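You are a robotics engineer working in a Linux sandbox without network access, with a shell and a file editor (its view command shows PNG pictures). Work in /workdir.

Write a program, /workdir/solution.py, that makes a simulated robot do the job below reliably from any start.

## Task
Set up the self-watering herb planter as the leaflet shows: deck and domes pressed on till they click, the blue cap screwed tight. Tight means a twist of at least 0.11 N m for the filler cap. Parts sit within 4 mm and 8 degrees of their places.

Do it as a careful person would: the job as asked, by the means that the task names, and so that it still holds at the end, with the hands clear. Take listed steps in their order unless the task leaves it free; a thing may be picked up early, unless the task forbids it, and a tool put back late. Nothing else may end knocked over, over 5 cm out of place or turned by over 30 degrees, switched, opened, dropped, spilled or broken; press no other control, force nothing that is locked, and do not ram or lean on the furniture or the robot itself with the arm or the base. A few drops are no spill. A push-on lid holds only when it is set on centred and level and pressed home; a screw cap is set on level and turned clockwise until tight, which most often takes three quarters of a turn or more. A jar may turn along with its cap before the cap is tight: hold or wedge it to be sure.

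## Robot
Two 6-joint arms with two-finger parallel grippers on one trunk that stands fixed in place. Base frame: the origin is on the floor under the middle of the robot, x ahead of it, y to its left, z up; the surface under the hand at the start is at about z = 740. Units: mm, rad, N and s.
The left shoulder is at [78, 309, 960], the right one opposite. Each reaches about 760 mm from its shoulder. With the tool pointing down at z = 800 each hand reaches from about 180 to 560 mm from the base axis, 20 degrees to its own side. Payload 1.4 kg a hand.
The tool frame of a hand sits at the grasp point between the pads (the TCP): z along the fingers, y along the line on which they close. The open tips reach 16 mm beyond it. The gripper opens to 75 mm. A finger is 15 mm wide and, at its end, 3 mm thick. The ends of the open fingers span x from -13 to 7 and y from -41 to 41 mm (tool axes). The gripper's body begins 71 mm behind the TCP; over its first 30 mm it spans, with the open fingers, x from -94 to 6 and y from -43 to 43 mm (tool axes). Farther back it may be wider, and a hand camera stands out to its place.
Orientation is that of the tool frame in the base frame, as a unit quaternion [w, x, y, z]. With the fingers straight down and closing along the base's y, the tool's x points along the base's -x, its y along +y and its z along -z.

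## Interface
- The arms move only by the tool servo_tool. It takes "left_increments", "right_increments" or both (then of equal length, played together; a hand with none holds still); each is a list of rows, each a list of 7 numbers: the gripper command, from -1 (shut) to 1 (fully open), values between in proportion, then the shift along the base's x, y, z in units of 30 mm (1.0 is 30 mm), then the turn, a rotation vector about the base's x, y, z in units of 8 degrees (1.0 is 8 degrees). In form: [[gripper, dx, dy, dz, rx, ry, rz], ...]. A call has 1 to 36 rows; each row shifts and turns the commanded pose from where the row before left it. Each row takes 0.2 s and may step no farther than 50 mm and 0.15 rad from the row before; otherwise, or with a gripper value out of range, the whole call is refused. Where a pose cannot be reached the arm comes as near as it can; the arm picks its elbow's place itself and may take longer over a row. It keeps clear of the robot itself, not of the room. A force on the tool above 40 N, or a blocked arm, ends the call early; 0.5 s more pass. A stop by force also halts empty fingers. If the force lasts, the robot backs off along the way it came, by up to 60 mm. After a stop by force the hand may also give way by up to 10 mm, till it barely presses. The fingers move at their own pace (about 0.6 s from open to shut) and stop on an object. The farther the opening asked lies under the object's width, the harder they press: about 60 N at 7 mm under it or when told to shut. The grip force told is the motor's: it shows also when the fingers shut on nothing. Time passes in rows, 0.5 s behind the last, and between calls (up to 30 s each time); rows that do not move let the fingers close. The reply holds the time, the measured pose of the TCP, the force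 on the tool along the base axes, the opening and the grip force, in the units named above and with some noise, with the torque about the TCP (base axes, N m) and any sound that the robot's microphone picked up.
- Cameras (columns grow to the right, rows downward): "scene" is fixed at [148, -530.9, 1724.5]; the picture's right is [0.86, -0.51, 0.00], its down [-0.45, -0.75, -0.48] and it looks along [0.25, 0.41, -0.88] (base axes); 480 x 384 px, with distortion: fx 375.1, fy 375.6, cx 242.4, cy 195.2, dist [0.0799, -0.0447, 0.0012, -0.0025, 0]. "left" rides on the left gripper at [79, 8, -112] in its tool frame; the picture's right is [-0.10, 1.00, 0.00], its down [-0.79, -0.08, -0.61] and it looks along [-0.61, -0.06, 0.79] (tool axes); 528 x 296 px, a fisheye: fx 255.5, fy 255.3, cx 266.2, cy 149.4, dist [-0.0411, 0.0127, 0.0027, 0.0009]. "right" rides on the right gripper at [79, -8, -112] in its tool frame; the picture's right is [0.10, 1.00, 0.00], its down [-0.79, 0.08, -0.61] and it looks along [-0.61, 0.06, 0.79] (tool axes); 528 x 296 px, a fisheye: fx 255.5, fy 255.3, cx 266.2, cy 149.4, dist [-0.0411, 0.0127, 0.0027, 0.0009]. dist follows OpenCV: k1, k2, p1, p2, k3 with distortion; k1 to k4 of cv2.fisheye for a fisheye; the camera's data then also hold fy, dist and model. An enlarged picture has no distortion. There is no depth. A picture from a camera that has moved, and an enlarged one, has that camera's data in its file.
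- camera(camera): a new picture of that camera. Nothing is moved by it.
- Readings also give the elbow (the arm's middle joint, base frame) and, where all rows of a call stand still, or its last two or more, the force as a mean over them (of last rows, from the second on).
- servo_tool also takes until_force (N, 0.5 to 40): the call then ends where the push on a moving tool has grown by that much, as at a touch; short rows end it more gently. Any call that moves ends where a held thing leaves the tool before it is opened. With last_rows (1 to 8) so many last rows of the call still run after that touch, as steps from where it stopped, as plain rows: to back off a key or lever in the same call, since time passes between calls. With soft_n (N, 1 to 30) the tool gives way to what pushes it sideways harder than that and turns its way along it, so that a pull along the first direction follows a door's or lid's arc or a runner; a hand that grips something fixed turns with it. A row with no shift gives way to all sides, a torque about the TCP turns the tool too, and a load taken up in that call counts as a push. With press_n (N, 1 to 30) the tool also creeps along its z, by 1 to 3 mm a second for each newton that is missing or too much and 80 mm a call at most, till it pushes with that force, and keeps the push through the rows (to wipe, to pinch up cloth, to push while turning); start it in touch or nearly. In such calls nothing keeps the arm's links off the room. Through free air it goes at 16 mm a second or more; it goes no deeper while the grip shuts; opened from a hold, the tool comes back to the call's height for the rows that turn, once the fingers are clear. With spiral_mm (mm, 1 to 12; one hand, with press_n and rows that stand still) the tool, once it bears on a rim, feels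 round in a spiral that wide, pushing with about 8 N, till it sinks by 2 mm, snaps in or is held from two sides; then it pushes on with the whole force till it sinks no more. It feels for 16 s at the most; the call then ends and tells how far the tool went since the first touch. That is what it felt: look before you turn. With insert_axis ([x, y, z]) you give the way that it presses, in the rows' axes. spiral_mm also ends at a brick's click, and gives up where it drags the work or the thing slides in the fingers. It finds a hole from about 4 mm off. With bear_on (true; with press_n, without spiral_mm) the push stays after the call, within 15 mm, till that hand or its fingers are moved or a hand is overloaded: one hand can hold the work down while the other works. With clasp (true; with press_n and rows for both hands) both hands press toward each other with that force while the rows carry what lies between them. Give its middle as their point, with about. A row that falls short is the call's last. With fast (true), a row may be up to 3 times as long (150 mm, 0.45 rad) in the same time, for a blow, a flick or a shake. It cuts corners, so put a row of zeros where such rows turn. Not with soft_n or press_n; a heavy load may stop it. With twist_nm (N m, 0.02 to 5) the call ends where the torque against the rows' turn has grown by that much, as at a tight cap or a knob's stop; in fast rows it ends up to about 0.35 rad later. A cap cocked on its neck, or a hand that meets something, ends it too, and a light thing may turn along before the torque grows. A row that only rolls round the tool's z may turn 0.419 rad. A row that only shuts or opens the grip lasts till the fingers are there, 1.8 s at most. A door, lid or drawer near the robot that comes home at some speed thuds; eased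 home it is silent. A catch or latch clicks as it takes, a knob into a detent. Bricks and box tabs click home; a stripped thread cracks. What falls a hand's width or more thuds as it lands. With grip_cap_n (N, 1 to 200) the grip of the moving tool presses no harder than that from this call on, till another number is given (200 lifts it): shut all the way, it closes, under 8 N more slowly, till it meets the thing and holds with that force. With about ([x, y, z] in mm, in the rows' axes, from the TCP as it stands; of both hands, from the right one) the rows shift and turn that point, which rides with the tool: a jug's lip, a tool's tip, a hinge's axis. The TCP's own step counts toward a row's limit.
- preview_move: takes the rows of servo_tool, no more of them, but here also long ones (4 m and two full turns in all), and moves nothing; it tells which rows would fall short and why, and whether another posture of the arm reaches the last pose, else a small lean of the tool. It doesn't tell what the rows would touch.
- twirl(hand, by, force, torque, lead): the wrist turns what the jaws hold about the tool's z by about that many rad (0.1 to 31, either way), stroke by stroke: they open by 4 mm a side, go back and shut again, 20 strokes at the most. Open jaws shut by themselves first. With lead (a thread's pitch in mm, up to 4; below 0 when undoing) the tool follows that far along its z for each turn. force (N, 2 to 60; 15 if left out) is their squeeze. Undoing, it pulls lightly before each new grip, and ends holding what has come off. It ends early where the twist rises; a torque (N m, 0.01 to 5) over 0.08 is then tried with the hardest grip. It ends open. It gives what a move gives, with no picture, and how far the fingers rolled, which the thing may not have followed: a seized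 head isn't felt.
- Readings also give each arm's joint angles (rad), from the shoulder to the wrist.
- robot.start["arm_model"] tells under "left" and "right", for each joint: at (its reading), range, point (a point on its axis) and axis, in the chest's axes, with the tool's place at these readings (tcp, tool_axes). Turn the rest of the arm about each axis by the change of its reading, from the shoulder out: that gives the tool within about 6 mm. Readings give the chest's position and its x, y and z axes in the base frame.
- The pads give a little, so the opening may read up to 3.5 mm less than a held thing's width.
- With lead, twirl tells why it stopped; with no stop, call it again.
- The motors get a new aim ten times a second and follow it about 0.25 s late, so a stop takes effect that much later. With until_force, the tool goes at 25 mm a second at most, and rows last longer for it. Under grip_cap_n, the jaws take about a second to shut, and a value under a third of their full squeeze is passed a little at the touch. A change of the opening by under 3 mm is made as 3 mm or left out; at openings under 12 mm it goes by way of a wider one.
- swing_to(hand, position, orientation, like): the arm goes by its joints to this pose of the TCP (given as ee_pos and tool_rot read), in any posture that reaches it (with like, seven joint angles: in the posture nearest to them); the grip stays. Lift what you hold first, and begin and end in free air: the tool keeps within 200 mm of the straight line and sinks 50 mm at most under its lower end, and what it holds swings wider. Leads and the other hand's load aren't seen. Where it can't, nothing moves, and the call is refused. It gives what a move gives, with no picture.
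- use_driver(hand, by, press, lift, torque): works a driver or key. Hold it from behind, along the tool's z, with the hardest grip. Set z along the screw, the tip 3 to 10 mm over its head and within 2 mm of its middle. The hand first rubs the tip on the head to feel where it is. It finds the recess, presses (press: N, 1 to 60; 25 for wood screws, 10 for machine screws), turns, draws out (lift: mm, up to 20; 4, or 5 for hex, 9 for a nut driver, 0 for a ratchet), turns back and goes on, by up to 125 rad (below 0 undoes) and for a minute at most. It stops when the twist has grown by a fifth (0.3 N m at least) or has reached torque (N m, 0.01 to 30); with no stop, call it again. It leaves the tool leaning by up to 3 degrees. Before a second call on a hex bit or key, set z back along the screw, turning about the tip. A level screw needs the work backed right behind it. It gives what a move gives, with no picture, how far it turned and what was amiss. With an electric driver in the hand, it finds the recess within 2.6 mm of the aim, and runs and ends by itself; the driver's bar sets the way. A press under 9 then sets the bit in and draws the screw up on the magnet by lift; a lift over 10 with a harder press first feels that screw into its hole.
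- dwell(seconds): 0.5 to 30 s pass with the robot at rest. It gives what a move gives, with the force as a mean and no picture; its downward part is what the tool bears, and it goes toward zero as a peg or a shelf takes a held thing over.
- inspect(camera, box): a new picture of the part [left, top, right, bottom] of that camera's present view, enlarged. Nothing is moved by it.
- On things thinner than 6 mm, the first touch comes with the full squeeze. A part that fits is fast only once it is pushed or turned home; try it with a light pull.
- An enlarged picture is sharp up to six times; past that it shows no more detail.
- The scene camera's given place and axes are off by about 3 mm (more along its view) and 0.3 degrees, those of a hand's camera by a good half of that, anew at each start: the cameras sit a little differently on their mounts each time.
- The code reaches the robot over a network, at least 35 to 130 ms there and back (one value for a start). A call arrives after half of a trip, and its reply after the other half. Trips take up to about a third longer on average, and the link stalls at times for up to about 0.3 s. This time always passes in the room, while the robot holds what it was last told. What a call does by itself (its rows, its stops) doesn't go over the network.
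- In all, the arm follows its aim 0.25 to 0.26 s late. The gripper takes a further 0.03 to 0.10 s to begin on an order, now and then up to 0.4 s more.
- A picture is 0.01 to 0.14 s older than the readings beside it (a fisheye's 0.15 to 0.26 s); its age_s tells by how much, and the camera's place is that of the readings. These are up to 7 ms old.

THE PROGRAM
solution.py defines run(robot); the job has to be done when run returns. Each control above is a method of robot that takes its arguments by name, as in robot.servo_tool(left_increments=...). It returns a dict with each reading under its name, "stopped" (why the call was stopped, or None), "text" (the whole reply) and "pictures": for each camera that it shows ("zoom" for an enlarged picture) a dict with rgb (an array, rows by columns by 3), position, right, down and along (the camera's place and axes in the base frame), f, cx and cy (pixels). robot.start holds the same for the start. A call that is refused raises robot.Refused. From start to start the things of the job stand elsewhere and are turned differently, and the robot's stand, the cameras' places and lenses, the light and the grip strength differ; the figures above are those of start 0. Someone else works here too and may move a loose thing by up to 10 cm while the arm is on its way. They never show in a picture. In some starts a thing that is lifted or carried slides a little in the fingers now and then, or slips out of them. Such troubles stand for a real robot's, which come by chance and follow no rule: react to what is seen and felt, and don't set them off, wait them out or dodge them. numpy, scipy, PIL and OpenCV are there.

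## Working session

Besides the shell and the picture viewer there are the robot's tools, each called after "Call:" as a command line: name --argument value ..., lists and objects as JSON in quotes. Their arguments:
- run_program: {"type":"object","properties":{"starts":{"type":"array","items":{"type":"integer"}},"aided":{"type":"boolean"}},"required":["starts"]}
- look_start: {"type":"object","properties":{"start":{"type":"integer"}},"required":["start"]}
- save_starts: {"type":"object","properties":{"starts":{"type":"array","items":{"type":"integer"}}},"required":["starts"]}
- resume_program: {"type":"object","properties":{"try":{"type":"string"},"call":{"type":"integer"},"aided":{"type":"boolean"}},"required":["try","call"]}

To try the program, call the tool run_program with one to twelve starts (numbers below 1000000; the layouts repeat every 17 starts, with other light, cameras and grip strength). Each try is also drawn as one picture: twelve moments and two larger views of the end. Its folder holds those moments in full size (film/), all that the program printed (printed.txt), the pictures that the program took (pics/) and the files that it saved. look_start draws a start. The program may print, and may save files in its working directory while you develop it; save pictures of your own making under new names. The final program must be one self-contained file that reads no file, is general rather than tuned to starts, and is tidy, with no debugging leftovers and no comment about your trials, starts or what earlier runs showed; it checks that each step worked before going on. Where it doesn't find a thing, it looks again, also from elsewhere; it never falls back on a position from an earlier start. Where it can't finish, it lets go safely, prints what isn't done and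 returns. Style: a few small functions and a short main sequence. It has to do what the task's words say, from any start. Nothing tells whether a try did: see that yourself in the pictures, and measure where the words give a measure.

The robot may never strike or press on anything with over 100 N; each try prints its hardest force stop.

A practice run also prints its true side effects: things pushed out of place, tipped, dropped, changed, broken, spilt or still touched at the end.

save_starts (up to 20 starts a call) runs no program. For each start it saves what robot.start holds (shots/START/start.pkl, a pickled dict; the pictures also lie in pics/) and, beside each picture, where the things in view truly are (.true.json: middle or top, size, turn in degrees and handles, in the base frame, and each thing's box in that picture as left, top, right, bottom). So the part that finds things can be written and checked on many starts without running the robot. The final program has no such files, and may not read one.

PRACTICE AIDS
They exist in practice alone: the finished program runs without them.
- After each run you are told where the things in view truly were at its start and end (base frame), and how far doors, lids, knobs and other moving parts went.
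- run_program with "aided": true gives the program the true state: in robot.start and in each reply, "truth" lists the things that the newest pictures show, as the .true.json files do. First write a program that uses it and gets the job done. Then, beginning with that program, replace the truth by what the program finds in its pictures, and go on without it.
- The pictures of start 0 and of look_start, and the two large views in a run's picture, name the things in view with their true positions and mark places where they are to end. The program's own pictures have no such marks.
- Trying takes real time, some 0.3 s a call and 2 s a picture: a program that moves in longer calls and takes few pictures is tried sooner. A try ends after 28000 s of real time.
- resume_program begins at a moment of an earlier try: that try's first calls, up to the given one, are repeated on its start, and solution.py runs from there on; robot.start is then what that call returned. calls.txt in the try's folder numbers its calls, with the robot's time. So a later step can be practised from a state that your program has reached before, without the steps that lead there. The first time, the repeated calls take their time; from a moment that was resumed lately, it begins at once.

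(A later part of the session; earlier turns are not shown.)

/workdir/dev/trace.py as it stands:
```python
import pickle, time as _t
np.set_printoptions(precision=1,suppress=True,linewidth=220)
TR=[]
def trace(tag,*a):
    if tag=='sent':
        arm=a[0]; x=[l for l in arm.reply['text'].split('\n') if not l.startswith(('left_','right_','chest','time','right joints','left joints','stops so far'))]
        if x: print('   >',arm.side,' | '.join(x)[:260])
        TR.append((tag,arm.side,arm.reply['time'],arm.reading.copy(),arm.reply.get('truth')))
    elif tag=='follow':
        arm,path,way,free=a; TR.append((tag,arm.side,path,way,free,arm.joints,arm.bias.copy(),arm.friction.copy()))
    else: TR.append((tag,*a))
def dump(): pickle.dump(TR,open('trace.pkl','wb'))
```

```bash
cd /workdir; ls; cat build.sh; wc src/*.py dev/*.py; cat src/a_base.py src/b_shapes.py
```

```text
all.png
build.sh
dev
m.png
mont.py
pics
runs
shots
solution.py
src
start0
#!/bin/sh
# usage: build.sh [probe]   (dev build)
cd /workdir; if [ -n "$1" ]; then cat src/[a-y]*.py dev/trace.py dev/$1.py > solution.py; else cat src/*.py dev/trace.py > solution.py; fi; python -c "import solution"
   74   278  2018 src/a_base.py
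  150  1057  7315 src/b_shapes.py
  209  1406 11068 src/c_vision.py
  194  1170  9506 src/d_arm.py
  129   820  6507 src/e_find.py
   14    49   809 dev/dbg.py
   76   266  4819 dev/geo.py
   26    59  1273 dev/kin0.py
   16    56  1071 dev/off.py
   41   101  2721 dev/p10.py
   20    57  1222 dev/p11.py
   49   136  2874 dev/p8.py
   18    40   843 dev/p9.py
   27   100  1811 dev/pbase.py
   12    40   666 dev/trace.py
   25    64  1245 dev/x0.py
   18    42   972 dev/x1.py
   13    31   781 dev/x2.py
 1111  5772 57521 total
"""Sets up the self-watering herb planter in the order of its leaflet.

The scene camera tells roughly where the parts are. Every grasp and every fit is then steered by the
hand's own camera, by matching outlines of the parts' known shapes, since the arms' readings are off.
Poses are 4 x 4 matrices; a part's origin is the middle of its underside. Units: mm, rad, N.
"""
import cv2
import numpy as np
from scipy.optimize import least_squares
from scipy.spatial import ConvexHull
from scipy.spatial.transform import Rotation

TABLE = 740.0
UP = np.array([0.0, 0.0, 1.0])
HANDS = ("left", "right")
norm, inv, rad = np.linalg.norm, np.linalg.inv, np.radians


class Trouble(Exception):
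    """A step did not work out."""


# ---------------------------------------------------------------- poses

def turn(vector):
    return cv2.Rodrigues(np.asarray(vector, float))[0]


def turn_vector(matrix):
    return Rotation.from_matrix(matrix).as_rotvec()


def pose(position=(0, 0, 0), axes=None, yaw=0.0):
    result = np.eye(4)
    result[:3, :3] = turn(UP * yaw) if axes is None else axes
    result[:3, 3] = position
    return result


def nudge(six):
    return pose(six[:3], turn(six[3:]))


def apply(frame, points):
    return np.asarray(points, float) @ frame[:3, :3].T + frame[:3, 3]


def gap(a, b):
    """Shift and turn, in the outer axes, that lead from pose a to pose b."""
    return np.r_[b[:3, 3] - a[:3, 3], turn_vector(b[:3, :3] @ a[:3, :3].T)]


def raised(frame, height):
    return pose(UP * height) @ frame


def yaw_of(frame):
    return np.arctan2(frame[1, 0], frame[0, 0])


def lean(a, b):
    """Angle between the z axes of two poses."""
    return np.arccos(np.clip(a[:3, 2] @ b[:3, 2], -1, 1))


def wrap(angle):
    return (angle + np.pi) % (2 * np.pi) - np.pi


def tool_pose(position, heading, tilt):
    """Fingers that point down, lean toward the heading by tilt, and close on a level line."""
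    return pose(position, turn(UP * heading) @ turn([0, -tilt, 0]) @ np.diag([-1.0, 1, -1]))


# ---------------------------------------------------------------- shapes

class Solid:
    """A convex piece of a part."""

    def __init__(self, points, colour=None):
        hull = ConvexHull(points)
        self.colour, self.points = colour, hull.points[hull.vertices]
        self.planes = np.unique(hull.equations.round(5), axis=0)
        edges = [(np.delete(face, k), i, j) for i, face in enumerate(hull.simplices)
                 for k, j in enumerate(hull.neighbors[i])
                 if i < j and hull.equations[i, :3] @ hull.equations[j, :3] < 0.99999]
        self.ends = hull.points[np.array([edge[0] for edge in edges])]
        self.sides = hull.equations[np.array([edge[1:] for edge in edges])]
        self.middle = (self.points.min(0) + self.points.max(0)) / 2
        self.radius = norm(self.points - self.middle, axis=1).max()

    def outline(self, eye, spacing):
        """Points, tangents and outward directions along the outline seen from eye."""
        facing = self.sides @ np.r_[eye, 1] > 0
        chosen = facing[:, 0] != facing[:, 1]
        start, run = self.ends[chosen, 0], self.ends[chosen, 1] - self.ends[chosen, 0]
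        length = norm(run, axis=1)
        total = np.r_[0, np.cumsum(length)]
        along = np.arange(spacing / 2, total[-1], spacing)
        k = np.searchsorted(total, along) - 1
        points = start[k] + run[k] * ((along - total[k]) / length[k])[:, None]
        return points, run[k] / length[k, None], self.sides[chosen][k, :, :3].sum(1)

    def hides(self, eye, points, margin=0.0, reach=1.0):
        """Which rays from eye meet the piece before they have gone reach times the way to the points."""
        rays = points - eye
        near = norm(np.cross(self.middle - eye, rays), axis=1) < (self.radius + abs(margin) * 2) * norm(rays, axis=1)
        rate = rays[near] @ self.planes[:, :3].T
        rate[np.abs(rate) < 1e-9] = 1e-9
        cut = (margin - self.planes @ np.r_[eye, 1]) / rate
        enter = np.where(rate < 0, cut, 0).max(1, initial=0)
        near[near] = enter < np.where(rate > 0, cut, reach).min(1, initial=reach)
        return near


def circle(x, y, z, radius, count=48):
    angle = np.arange(count) * 2 * np.pi / count
    return np.c_[x + radius * np.cos(angle), y + radius * np.sin(angle), np.full(count, z)]


def lathe(profile, colour=None, x=0.0, y=0.0):
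    return Solid(np.vstack([circle(x, y, z, radius) for z, radius in profile]), colour)


def block(xs, ys, zs, colour=None):
    return Solid([(x, y, z) for x in xs for y in ys for z in zs], colour)


def slab(profile, colour):
    """The planter's rounded oblong, drawn in by an inset at each height."""
    return Solid(np.vstack([circle(x * 144, y * 54, z, 6 - inset, 16) for z, inset in profile
                            for x in (-1, 1) for y in (-1, 1)]), colour)


def rim(points, colour, dark_inside=True):
    """A level edge within a part, anticlockwise, with a darker side: a hole or a socket's top."""
    following = np.roll(points, -1, axis=0)
    tangents = (following - points) / norm(following - points, axis=1)[:, None]
    return (points + following) / 2, tangents, np.cross(tangents, UP) * (-1 if dark_inside else 1), colour


def oblong(x, y, z, a, b):
    corners = np.array([(x - a, y - b, z), (x + a, y - b, z), (x + a, y + b, z), (x - a, y + b, z)])
    return np.vstack([np.linspace(corners[k], corners[(k + 1) % 4], 3 if k % 2 else 6, endpoint=False)
                      for k in range(4)])


class Shape:
    """Solids give the outline; rims lie within it and may be hidden by the walls."""

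    def __init__(self, solids, rims=(), walls=(), round_=True):
        self.solids, self.rims, self.walls, self.round = list(solids), list(rims), list(walls), round_
        self.points = np.vstack([solid.points for solid in self.solids])
        self.height = self.points[:, 2].max()
        self.radius = norm(self.points[:, :2], axis=1).max()


CUP_X, CUP_Y, SLOT_Y = (-100.0, -30.0, 40.0), 8.0, -44.0
FLOAT_XY, NECK_XY, FIN_XY = (110.0, -28.0), (110.0, 22.0), (5.0, 50.0)
FLOOR, RIM, DECK_TOP = 6.0, 65.0, 12.0
DECK_Z = RIM - 9.0
TOP = DECK_Z + DECK_TOP


def trough_body():
    return slab([(0, 5.9), (0.8, 3), (3, 0.8), (6, 0), (RIM - 1.5, 0), (RIM - 0.4, 0.4), (RIM, 1.5)], "trough")


def trough_shape():
    sockets = [(x, CUP_Y, FLOOR + 14, 5.25, 9.5) for x in CUP_X] + [(*FLOAT_XY, FLOOR + 22, 9.6, 14)]
    rims = [rim(circle(x, y, z - 1.5, inner, 24), "trough") for x, y, z, inner, _ in sockets]
    rims += [rim(circle(x, y, z, outer, 32), "trough", False) for x, y, z, _, outer in sockets]
    walls = [block((-150, 150), (s * 56, s * 61), (0, RIM + 1)) for s in (-1, 1)]
    walls += [block((s * 146, s * 151), (-60, 60), (0, RIM + 1)) for s in (-1, 1)]
    return Shape([trough_body()], rims, walls, False)


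def deck_shape(z=0.0, more=()):
    top = z + DECK_TOP
    fin = Solid([(FIN_XY[0] + x * (35 - a), FIN_XY[1] + y * (4 - b), top + h) for x in (-1, 1) for y in (-1, 1)
                 for h, a, b in ((0, 0, 1), (0, 1, 0), (21, 0, 1), (21, 1, 0), (22, 1, 1))], "deck")
    fittings = [fin, lathe([(top, 13), (top + 12, 13)], "deck", *NECK_XY)]
    fittings += [block((x - 10.4, x + 10.4), (SLOT_Y - 6.9, SLOT_Y + 6.9), (top, top + 14), "deck") for x in CUP_X]
    rims = [rim(oblong(x, SLOT_Y, top + 12.7, 6.4, 2.9), "deck") for x in CUP_X]
    rims += [rim(circle(*NECK_XY, top + 12, 8.9, 24), "deck")]
    return Shape([slab([(top - 3, 0), (top, 0)], "deck"), *fittings, *more], rims, [fin], False)


def marker_shape(colour):
    stem = Solid([(x * (6 - c), y * (2.5 - c), z) for x in (-1, 1) for y in (-1, 1)
                  for z, c in ((0, 0.8), (0.8, 0), (25, 0))], colour)
    return Shape([block((-18, 18), (-2.5, 2.5), (24, 44), colour), stem], round_=False)


MARKERS = ("basil", "thyme", "mint")
SHAPES = {
    "trough": trough_shape(),
    "deck": deck_shape(),
    "planter": deck_shape(DECK_Z, [trough_body()]),
    "wick": Shape([lathe([(0, 4.2), (0.8, 5), (39.2, 5), (40, 4.2)], "wick")]),
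    "float": Shape([lathe([(0, 8), (1, 9), (16, 9), (17, 8)], "float"),
                    lathe([(16, 3), (81.3, 3), (82, 2.3)], "float")]),
    "cup": Shape([lathe([(0, 18.3), (1, 19.2), (29, 19.2)], "cup"), lathe([(28, 25), (31, 25)], "cup"),
                  lathe([(30, 20), (42, 20), (43, 19.2)], "cup")]),
    "pellet": Shape([lathe([(0, 15.2), (0.8, 16), (47, 16)], "pellet")]),
    "dome": Shape([lathe([(0, 24), (36, 24), (40, 23), (43.5, 20), (45, 15)], "dome")]),
    "cap": Shape([lathe([(0, 16), (14, 16), (15, 15)], "cap")]),
    **{name: marker_shape(name) for name in MARKERS},
}

# Cross sections of a finger: place along the tool's z, its back edge in x, its thickness.
FINGER = ((16, -7, 3), (0, -19, 6), (-14, -31, 11), (-30, -48, 22), (-42, -70, 31), (-62, -94, 32))
FINGER_PIECES = [Solid([(x, y, z) for z, back, thick in pair for x in (6.5, back) for y in (0, thick)])
                 for pair in zip(FINGER, FINGER[1:])]
PALM = block((-94, 6), (-46, 46), (-105, -60))


def gripper_pieces(tool, opening):
    """The solids of a gripper, each with its pose."""
    mirror = np.diag([1.0, -1, 1, 1])
    return [(PALM, tool)] + [(piece, tool @ side @ pose((0, opening / 2, 0)))
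                             for side in (np.eye(4), mirror) for piece in FINGER_PIECES]
```

```bash
cd /workdir; cat src/c_vision.py src/d_arm.py
```

```text
# ---------------------------------------------------------------- seeing

WOOD = np.array([0.22, -0.45])
# Each colour as ranges of log(red / green), log(blue / green) and log(green), all taken against the table's.
COLOURS = {
    "trough": ((-0.75, -0.24), (-0.12, 0.42), (-1.9, 0.6)),
    "deck": ((-0.30, -0.08), (0.22, 0.58), (-0.35, 1.2)),
    "wick": ((0.17, 0.58), (-0.18, 0.25), (-1.3, 0.25)),
    "float": ((0.62, 3.0), (-0.3, 0.9), (-3.0, 0.1)),
    "cup": ((-0.45, -0.07), (0.24, 0.8), (-4.0, -0.72)),
    "pellet": ((-0.07, 0.28), (0.10, 0.45), (-2.4, -0.55)),
    "dome": ((-0.42, -0.06), (0.08, 0.6), (-0.5, 0.45)),
    "cap": ((-1.6, -0.45), (0.72, 2.0), (-2.4, 0.2)),
    "basil": ((-1.8, -0.55), (-0.6, 0.25), (-1.4, 0.3)),
    "thyme": ((-0.05, 0.7), (0.68, 1.9), (-2.0, 0.0)),
    "mint": ((-0.2, 0.15), (-2.6, -0.45), (-0.6, 0.7)),
    "finger": ((-0.45, 0.0), (0.15, 0.8), (-4.0, -0.55)),
}


def tones(rgb):
    log = np.log(rgb + 4)
    return np.stack([log[..., 0] - log[..., 1], log[..., 2] - log[..., 1], log[..., 1]], -1)


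def sample(image, pixels):
    flat = pixels.reshape(len(pixels), -1, 2).astype(np.float32)
    values = cv2.remap(image, flat, None, cv2.INTER_LINEAR, borderMode=cv2.BORDER_REPLICATE)
    return values.reshape(pixels.shape[:-1] + image.shape[2:])


def camera_pose(picture):
    axes = np.array([picture["right"], picture["down"], picture["along"]], float).T
    return pose(picture["position"], Rotation.from_matrix(axes).as_matrix())


def project(lens, points):
    """Pixels of points that are given in the camera's axes."""
    x, y, z = np.moveaxis(points, -1, 0)
    k = lens.get("dist")
    if lens.get("model") == "fisheye":
        off = np.hypot(x, y) + 1e-9
        angle = np.arctan2(off, z)
        scale = angle * np.polyval([k[3], k[2], k[1], k[0], 1], angle ** 2) / off
    else:
        scale = 1 / np.maximum(z, 1.0)
        if k is not None:
            scale = scale * np.polyval([k[1], k[0], 1], np.minimum((x * x + y * y) * scale ** 2, 1.0))
    return np.stack([lens["cx"] + lens["f"] * x * scale, lens["cy"] + lens.get("fy", lens["f"]) * y * scale], -1)


def rays(lens, pixels):
    """Directions, in the camera's axes, of the lines of sight through pixels."""
    flat = (np.asarray(pixels, float) - (lens["cx"], lens["cy"])) / lens["f"]
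    if lens.get("model") != "fisheye":
        return np.c_[flat, np.ones(len(flat))]
    seen = norm(flat, axis=1) + 1e-9
    angle = seen / (1 + lens["dist"][0] * seen ** 2 + lens["dist"][1] * seen ** 4)
    return np.c_[flat * (np.sin(angle) / seen)[:, None], np.cos(angle)]


class View:
    """A picture, with the table's tone in it to judge colours by."""

    def __init__(self, picture, wood=None):
        self.lens = picture
        self.rgb = cv2.GaussianBlur(picture["rgb"].astype(np.float32), (0, 0), 0.7)
        self.tones = tones(cv2.GaussianBlur(self.rgb, (0, 0), 0.7))
        self.size = np.array(self.rgb.shape[1::-1])
        self.masks = {}
        tint = WOOD if wood is None else wood[:2]
        flat = self.tones[::2, ::2].reshape(-1, 3)
        woody = flat[(np.abs(flat[:, :2] - tint) < (0.08, 0.14)).all(1) & (flat[:, 2] > 4)]
        if len(woody) > (0 if wood is None else 0.1 * len(flat)):
            wood = np.r_[np.median(woody[:, :2], axis=0), np.percentile(woody[:, 2], 60)]
        self.wood = np.r_[WOOD, 4.8] if wood is None else wood

    def mask(self, colour):
        """How well each pixel has that colour, from 0 to 1."""
        if colour not in self.masks:
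            low, high = np.array(COLOURS[colour]).T
            tone = self.tones - self.wood
            inside = np.minimum(tone - low, high - tone) / (0.06, 0.08, 0.2) + 0.5
            self.masks[colour] = np.clip(inside, 0, 1).prod(-1).astype(np.float32)
        return self.masks[colour]

    def shows(self, points, border=3):
        pixels = project(self.lens, points)
        return (points[:, 2] > 10) & (pixels > border).all(1) & (pixels < self.size - 1 - border).all(1)


def edge_points(view, shape, placed, hiders=(), step=5.0):
    """The visible edges of a shape whose pose in the camera's axes is placed.

    Gives points (in the shape's axes), their pixels, the image normals toward the outer or darker side,
    each point's colour and whether it lies on a rim. Hiders are solids with poses in the camera's axes."""
    eye = inv(placed)[:3, 3]
    distance = norm(shape.points - eye, axis=1).mean()
    spacing = np.clip(step * distance / view.lens["f"], shape.radius / 60, max(shape.radius / 8, 1.5))
    groups = []
    for solid in shape.solids:
        points, tangents, outward = solid.outline(eye, spacing)
        keep = view.shows(apply(placed, points))
        for other in shape.solids:
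            if other is not solid:
                keep[keep] = ~other.hides(eye, points[keep], 0.3, 9.0 if other.colour == solid.colour else 0.98)
        groups.append((points[keep], tangents[keep], outward[keep], solid.colour, False))
    for points, tangents, outward, colour in shape.rims:
        keep = view.shows(apply(placed, points)) & (eye[2] - points[:, 2] > 0.25 * norm(eye - points, axis=1))
        for wall in shape.walls:
            keep[keep] = ~wall.hides(eye, points[keep])
        groups.append((points[keep], tangents[keep], outward[keep], colour, True))
    points, tangents, outward = (np.vstack([group[k] for group in groups]) for k in range(3))
    colours, on_rim = (np.concatenate([np.full(len(group[0]), group[k]) for group in groups]) for k in (3, 4))
    keep = np.ones(len(points), bool)
    for solid, frame in hiders:
        local = inv(frame)
        keep[keep] = ~solid.hides(local[:3, 3], apply(local @ placed, points[keep]), 1.0)
    points = points[keep]
    pixels = project(view.lens, apply(placed, points))
    along, out = (project(view.lens, apply(placed, points + 0.1 * way[keep])) - pixels for way in (tangents, outward))
    normals = along[:, ::-1] * (1, -1) / (norm(along, axis=1)[:, None] + 1e-9)
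    normals *= np.sign((normals * out).sum(1))[:, None]
    return points, pixels, normals, colours[keep], on_rim[keep]


def edge_strength(view, pixels, normals, colours, on_rim, offsets):
    """How much the picture looks like each edge at offsets (half a pixel apart) along its normal."""
    spots = pixels[:, None] + offsets[None, :, None] * normals[:, None]
    value = np.sqrt(sample(view.rgb, spots) + 2)
    change = np.zeros(value.shape)
    change[:, 2:-2] = value[:, 4:] - value[:, :-4]
    own = np.zeros(value.shape[:2])
    for colour in set(colours):
        own[colours == colour] = sample(view.mask(colour), spots[colours == colour])
    inner = np.maximum(np.roll(own, 4, axis=1), np.roll(own, 7, axis=1))
    outer = np.minimum(np.roll(own, -5, axis=1), np.roll(own, -8, axis=1))
    slope = np.where(on_rim[:, None], np.maximum(-change.sum(2), 0) / 1.73, norm(change, axis=2))
    weight = np.where(on_rim[:, None], inner, inner * (1 - 0.85 * outer))
    weight[:, :8] = weight[:, -8:] = 0
    return slope, weight


def match_edges(view, shape, placed, hiders, span):
    """For each visible edge point the three likeliest places of the edge within span pixels."""
    points, pixels, normals, colours, on_rim = edge_points(view, shape, placed, hiders)
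    if not len(points):
        return None
    offsets = np.arange(-np.ceil(span) - 4, np.ceil(span) + 4.1, 0.5)
    slope, weight = edge_strength(view, pixels, normals, colours, on_rim, offsets)
    before, after = np.roll(slope, 1, axis=1), np.roll(slope, -1, axis=1)
    score = np.where((slope >= before) & (slope > after), weight * slope ** 2 / (slope ** 2 + 0.5 ** 2), 0)
    best = np.argsort(-score, axis=1)[:, :3]
    score, slope, before, after = (np.take_along_axis(v, best, 1) for v in (score, slope, before, after))
    places = offsets[best] + 0.25 * (after - before) / np.maximum(2 * slope - before - after, 1e-6)
    return view, points, normals, places + (pixels * normals).sum(1)[:, None], np.where(score > 0.12, score, 0)


def slide_onto(view, shape, placed, hiders, span):
    """Turns the line of sight by up to span pixels till the shape's outline lies on its colour."""
    _, pixels, normals, colours, on_rim = edge_points(view, shape, placed, hiders, 8.0)
    if (~on_rim).sum() < 8:
        return placed
    step = max(1.5, span / 20)
    grid = np.arange(-span, span + 0.1, step)
    shifts = np.stack(np.meshgrid(grid, grid), -1).reshape(-1, 2)
    score = -0.1 * (~on_rim).sum() * (norm(shifts, axis=1) / span) ** 2
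    for colour in set(colours[~on_rim]):
        chosen = (colours == colour) & ~on_rim
        mask = cv2.GaussianBlur(view.mask(colour), (0, 0), step / 2)
        for side in (1, -1):
            spots = (pixels - side * (1 + step) * normals)[chosen][:, None] + shifts
            score += side * sample(mask, spots).sum(0)
    lens, middle = view.lens, pixels.mean(0)
    old, new = (np.r_[(p - (lens["cx"], lens["cy"])) / lens["f"], 1] for p in (middle, middle + shifts[score.argmax()]))
    return pose(axes=turn(np.cross(old, new) / norm(old) / norm(new))) @ placed


def fit_shape(views, shape, guess, doubt, hiders=(), span=8.0, prior=None):
    """Fits a shape's pose (in the camera's axes) to the edges in pictures from one place.

    Doubt is how far (mm, rad, in the shape's own axes) the pose may lie from the prior, or else the guess.
    Gives the pose, the share of the edges that were found, and the pose's covariance."""
    placed, prior = guess.copy(), guess if prior is None else prior
    stiffness = np.diag(1 / np.asarray(doubt, float) ** 2)
    for width in np.geomspace(max(span, 3.0), 2.0, 5):
        matches = [m for m in (match_edges(view, shape, placed, hiders, width) for view in views) if m]
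        if not matches:
            return guess, 0.0, inv(stiffness)
        for scale in np.geomspace(width / 1.5, max(width / 4, 0.6), 4):
            rows, misses, weights = [], [], []
            for view, points, normals, places, scores in matches:
                def across(frame):
                    return (project(view.lens, apply(frame, points)) * normals).sum(1)
                now = across(placed)
                rows.append(np.stack([(across(placed @ nudge(d)) - now) / 1e-4 for d in np.eye(6) * 1e-4], 1))
                miss = places - now[:, None]
                weight = scores / (1 + (miss / scale) ** 2) ** 2
                best = weight.argmax(1)[:, None]
                misses.append(np.take_along_axis(miss, best, 1)[:, 0])
                weights.append(np.take_along_axis(weight, best, 1)[:, 0])
            rows, misses, weights = np.vstack(rows), np.concatenate(misses), np.concatenate(weights)
            trust = weights / max(scale, 1.0) ** 2
            information = rows.T @ (rows * trust[:, None]) + stiffness
            pull = rows.T @ (misses * trust) + stiffness @ gap(np.eye(4), inv(placed) @ prior)
            placed = placed @ nudge(np.linalg.solve(information, pull))
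    return placed, ((weights > 0) & (np.abs(misses) < 1.5)).sum() / max(len(misses), 20), inv(information)




# ---------------------------------------------------------------- arms

UPPER_ARM, FOREARM, WRIST_LINK = 264.05, np.array([-59.9, 245.0]), 74.0
WRIST_TO_TCP = np.array([43.9, 0.0, 166.3])
LOW = np.array([-2.5, -1.45, 0.12, -1.47, -1.45, -1.98])
HIGH = np.array([2.5, 1.98, 2.95, 1.47, 1.45, 1.98])
STIFFNESS = np.array([80.0, 80, 80, 10, 10, 10])
FRICTION = np.array([6, 28, 17, 15, 15, 16]) / 1000
PLAY = np.array([2.5, 1.5, 0.5, 1.5, 3, 3]) / 1000
OPEN = 75.0


def spin(axis, angles):
    """Poses that are turned about the x, y or z axis by each of the angles."""
    frames = np.tile(np.eye(4), np.shape(angles) + (1, 1))
    i, j = (axis + 1) % 3, (axis + 2) % 3
    frames[..., i, i] = frames[..., j, j] = np.cos(angles)
    frames[..., j, i] = np.sin(angles)
    frames[..., i, j] = -frames[..., j, i]
    return frames


LINKS = ((2, (0, 0, 0)), (1, (20, 0, 0)), (1, (0, 0, UPPER_ARM)), (1, (FOREARM[0], 0, FOREARM[1])),
         (0, (0, 0, WRIST_LINK)), (2, (0, 0, 0)))


def chain(base, joints):
    """The poses of the six joints and of the tool."""
    frames = [pose(base)]
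    for k, (axis, shift) in enumerate(LINKS):
        frames.append(frames[-1] @ pose(shift) @ spin(axis, joints[..., k]))
    return frames[1:] + [frames[-1] @ pose(WRIST_TO_TCP)]


def jacobian(base, joints):
    *frames, tool = chain(base, joints)
    axes = np.array([frame[:3, axis] for frame, (axis, _) in zip(frames, LINKS)])
    return np.vstack([np.cross(axes, tool[:3, 3] - np.array(frames)[:, :3, 3]).T, axes.T])


def solve_joints(base, tools):
    """Joint angles for tool poses, elbow up; not a number where the arm is too short."""
    wrist = tools[..., :3, 3] - tools[..., :3, :3] @ WRIST_TO_TCP - base
    first = np.arctan2(wrist[..., 1], wrist[..., 0])
    local = spin(2, -first) @ tools
    pitch = np.arctan2(local[..., 0, 2], local[..., 2, 2]) % (2 * np.pi)
    out = np.hypot(wrist[..., 0], wrist[..., 1]) - 20 - WRIST_LINK * np.sin(pitch)
    up = wrist[..., 2] - WRIST_LINK * np.cos(pitch)
    length = norm(FOREARM)
    cosine = (out ** 2 + up ** 2 - UPPER_ARM ** 2 - length ** 2) / (2 * UPPER_ARM * length)
    bend = np.arccos(np.where(np.abs(cosine) <= 1, cosine, np.nan))
    second = np.arctan2(out, up) - np.arctan2(length * np.sin(bend), UPPER_ARM + length * np.cos(bend))
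    third = bend - np.arctan2(*FOREARM)
    return np.stack([first, second, third, pitch - second - third, -np.arcsin(np.clip(local[..., 1, 2], -1, 1)),
                     np.arctan2(local[..., 1, 0], local[..., 1, 1])], -1)


def eased(count):
    """Shares of a way, row by row, that start softly and end more softly."""
    speed = np.minimum(np.minimum(np.arange(1, count + 1) / 2, np.arange(count, 0, -1) / 4), 1)
    return np.cumsum(speed) / speed.sum()


class Arm:
    """One arm, steered in its joints so that their friction can be allowed for.

    Joint angles and poses are the true ones as far as they are known: the readings plus learned offsets."""

    def __init__(self, robot, side):
        self.robot, self.side = robot, side
        self.inward = 1 if side == "right" else -1
        self.base = np.array([60.0, -300.0 * self.inward, 960.0])
        self.offsets, self.slack, self.bias = np.zeros(6), np.zeros(6), np.zeros(6)
        self.friction, self.opening_asked, self.held = FRICTION.copy(), OPEN, None
        self.sounds = ""
        self.read(robot.start)
        self.aim = self.forward(self.reading)
        self.mount = inv(self.aim) @ camera_pose(robot.start["pictures"][side])

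    def forward(self, joints):
        return chain(self.base, joints)[-1]

    def solve(self, tools):
        """Joint angles for tool poses; not a number where they are out of reach."""
        joints = solve_joints(self.base, tools)
        fine = ((joints - self.offsets > LOW) & (joints - self.offsets < HIGH)).all(-1, keepdims=True)
        return np.where(fine, joints, np.nan)

    def around(self, bearing, radius, height, heading=0.0, tilt=0.0):
        """A tool pose told from the shoulder, in degrees that count toward the other arm."""
        bearing, heading = rad(bearing) * self.inward, rad(bearing + heading) * self.inward
        place = self.base[:2] + radius * np.array([np.cos(bearing), np.sin(bearing)])
        return tool_pose((*place, height), heading, rad(tilt))

    @property
    def joints(self):
        return self.reading + self.offsets - self.slack

    @property
    def tool(self):
        return self.forward(self.joints)

    @property
    def camera(self):
        return self.tool @ self.mount

    def read(self, reply):
        joints = np.delete(reply[self.side + "_joint angles"], 2) - (0, 0, 0, 0, np.pi / 2, 0)
        joints *= (self.inward, 1, 1, 1, self.inward, self.inward)
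        rates = jacobian(self.base, joints)[:3]
        miss = reply[self.side + "_ee_pos"] - self.forward(joints)[:3, 3]
        self.reading = joints + rates.T @ np.linalg.solve(rates @ rates.T + np.eye(3) * 200 ** 2, miss)
        self.opening, self.reply = reply[self.side + "_opening"], reply

    def send(self, commands, **options):
        """Plays joint commands, one a row; tells whether all of them ran."""
        rows, grip = [], self.opening_asked / OPEN * 2 - 1
        for target in self.forward(np.array(commands)):
            step = gap(self.aim, target)
            parts = int(np.ceil(max(norm(step[:3]) / 49, norm(step[3:]) / 0.148, 1)))
            rows += [[grip, *(step / parts / np.repeat([30, rad(8)], 3)).tolist()]] * parts
            self.aim = target
        for batch in np.array_split(rows, (len(rows) + 35) // 36):
            self.read(self.robot.servo_tool(**{self.side + "_increments": batch.tolist()}, **options))
            text = self.reply["text"]
            trace("sent", self, len(batch))  # DEV
            self.sounds += " ".join(line for line in text.lower().splitlines() if "sound" in line or "heard" in line)
            if "now the measured one" in text:
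                self.aim = self.forward(self.reading)
                return False
            if self.reply["stopped"] or "out of reach" in text:
                self.rest()
                return False
        return True

    def rest(self):
        """Sets the command to where the arm is."""
        self.aim = self.forward(self.reading)
        x, y, z, w = Rotation.from_matrix(self.aim[:3, :3]).as_quat()
        try:
            self.read(self.robot.swing_to(hand=self.side, position=self.aim[:3, 3].tolist(), orientation=[w, x, y, z]))
        except self.robot.Refused:
            pass

    def follow(self, path, speeds=40.0, push=0.0, free=True, least=6, **options):
        """Goes through joint angles at speeds in mm a row, and ends pushing down with a force."""
        path = np.vstack([self.joints, path])
        tools = self.forward(path)
        steps = np.array([gap(a, b) for a, b in zip(tools, tools[1:])])
        effort = np.maximum(norm(steps[:, :3], axis=1), norm(steps[:, 3:], axis=1) * 330) / speeds
        effort = np.r_[0, np.cumsum(np.maximum(effort, np.abs(np.diff(path, axis=0)).max(1) / 0.2) + 1e-6)]
        times = eased(max(least, int(effort[-1] + 3))) * effort[-1]
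        course = np.vstack([path[:1], np.stack([np.interp(times, effort, joint) for joint in path.T], 1)])
        way, mark, slack, commands = np.zeros(6), path[0], self.slack, []
        for k, joints in enumerate(course):
            ahead = course[min(k + (3 if k == 0 else 1), len(course) - 1)] - mark
            moving = (np.abs(ahead) > 0.0015) | (ahead * way > 0)
            way, mark = np.where(moving, np.sign(ahead), way), np.where(moving, joints, mark)
            slack = np.where(way == 0, slack, way * PLAY)
            commands.append(joints - self.offsets + slack + self.bias + way * self.friction)
        load = jacobian(self.base, path[-1])[2] * -push / 1000 / STIFFNESS
        relaxed = commands[-1] - way * self.friction
        ending = [commands[-1] + load / 2, commands[-1] + load, commands[-1] + load] if push else [commands[-1], relaxed]
        self.slack = slack
        done = self.send([(commands[0] + self.reading + self.bias) / 2, *commands, *ending], **options)
        trace("follow", self, path, way, free and done and not push)  # DEV
        if done and free and not push:
            telling = np.abs(course[-1] - course[-6:][0]) > 0.008
            miss = np.clip(path[-1] - self.joints, -0.02, 0.02) * telling
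            self.bias += 0.35 * miss
            self.friction = np.clip(self.friction + 0.15 * miss * way, FRICTION * 0.5, FRICTION * 2)
        return done

    def line(self, *tools, start=None):
        """Joint angles along straight ways from pose to pose."""
        frames = []
        for a, b in zip((self.tool if start is None else start, *tools), tools):
            step = gap(a, b)
            count = int(max(norm(step[:3]) / 10, norm(step[3:]) / 0.05)) + 1
            frames += [pose(a[:3, 3] + step[:3] * u, turn(step[3:] * u) @ a[:3, :3])
                       for u in np.linspace(0, 1, count + 1)[1:]]
        return self.solve(np.array(frames))

    def glide(self, *tools, speed=12.0, **options):
        path = self.line(*tools)
        if np.isnan(path[-1]).any():
            raise Trouble(f"the {self.side} arm does not reach")
        return self.follow(path[~np.isnan(path).any(1)], speed, **options)

    def grip(self, opening, force=200):
        self.opening_asked = float(np.clip(opening, 0, OPEN))
        self.send([self.reading + self.bias], grip_cap_n=force)
```

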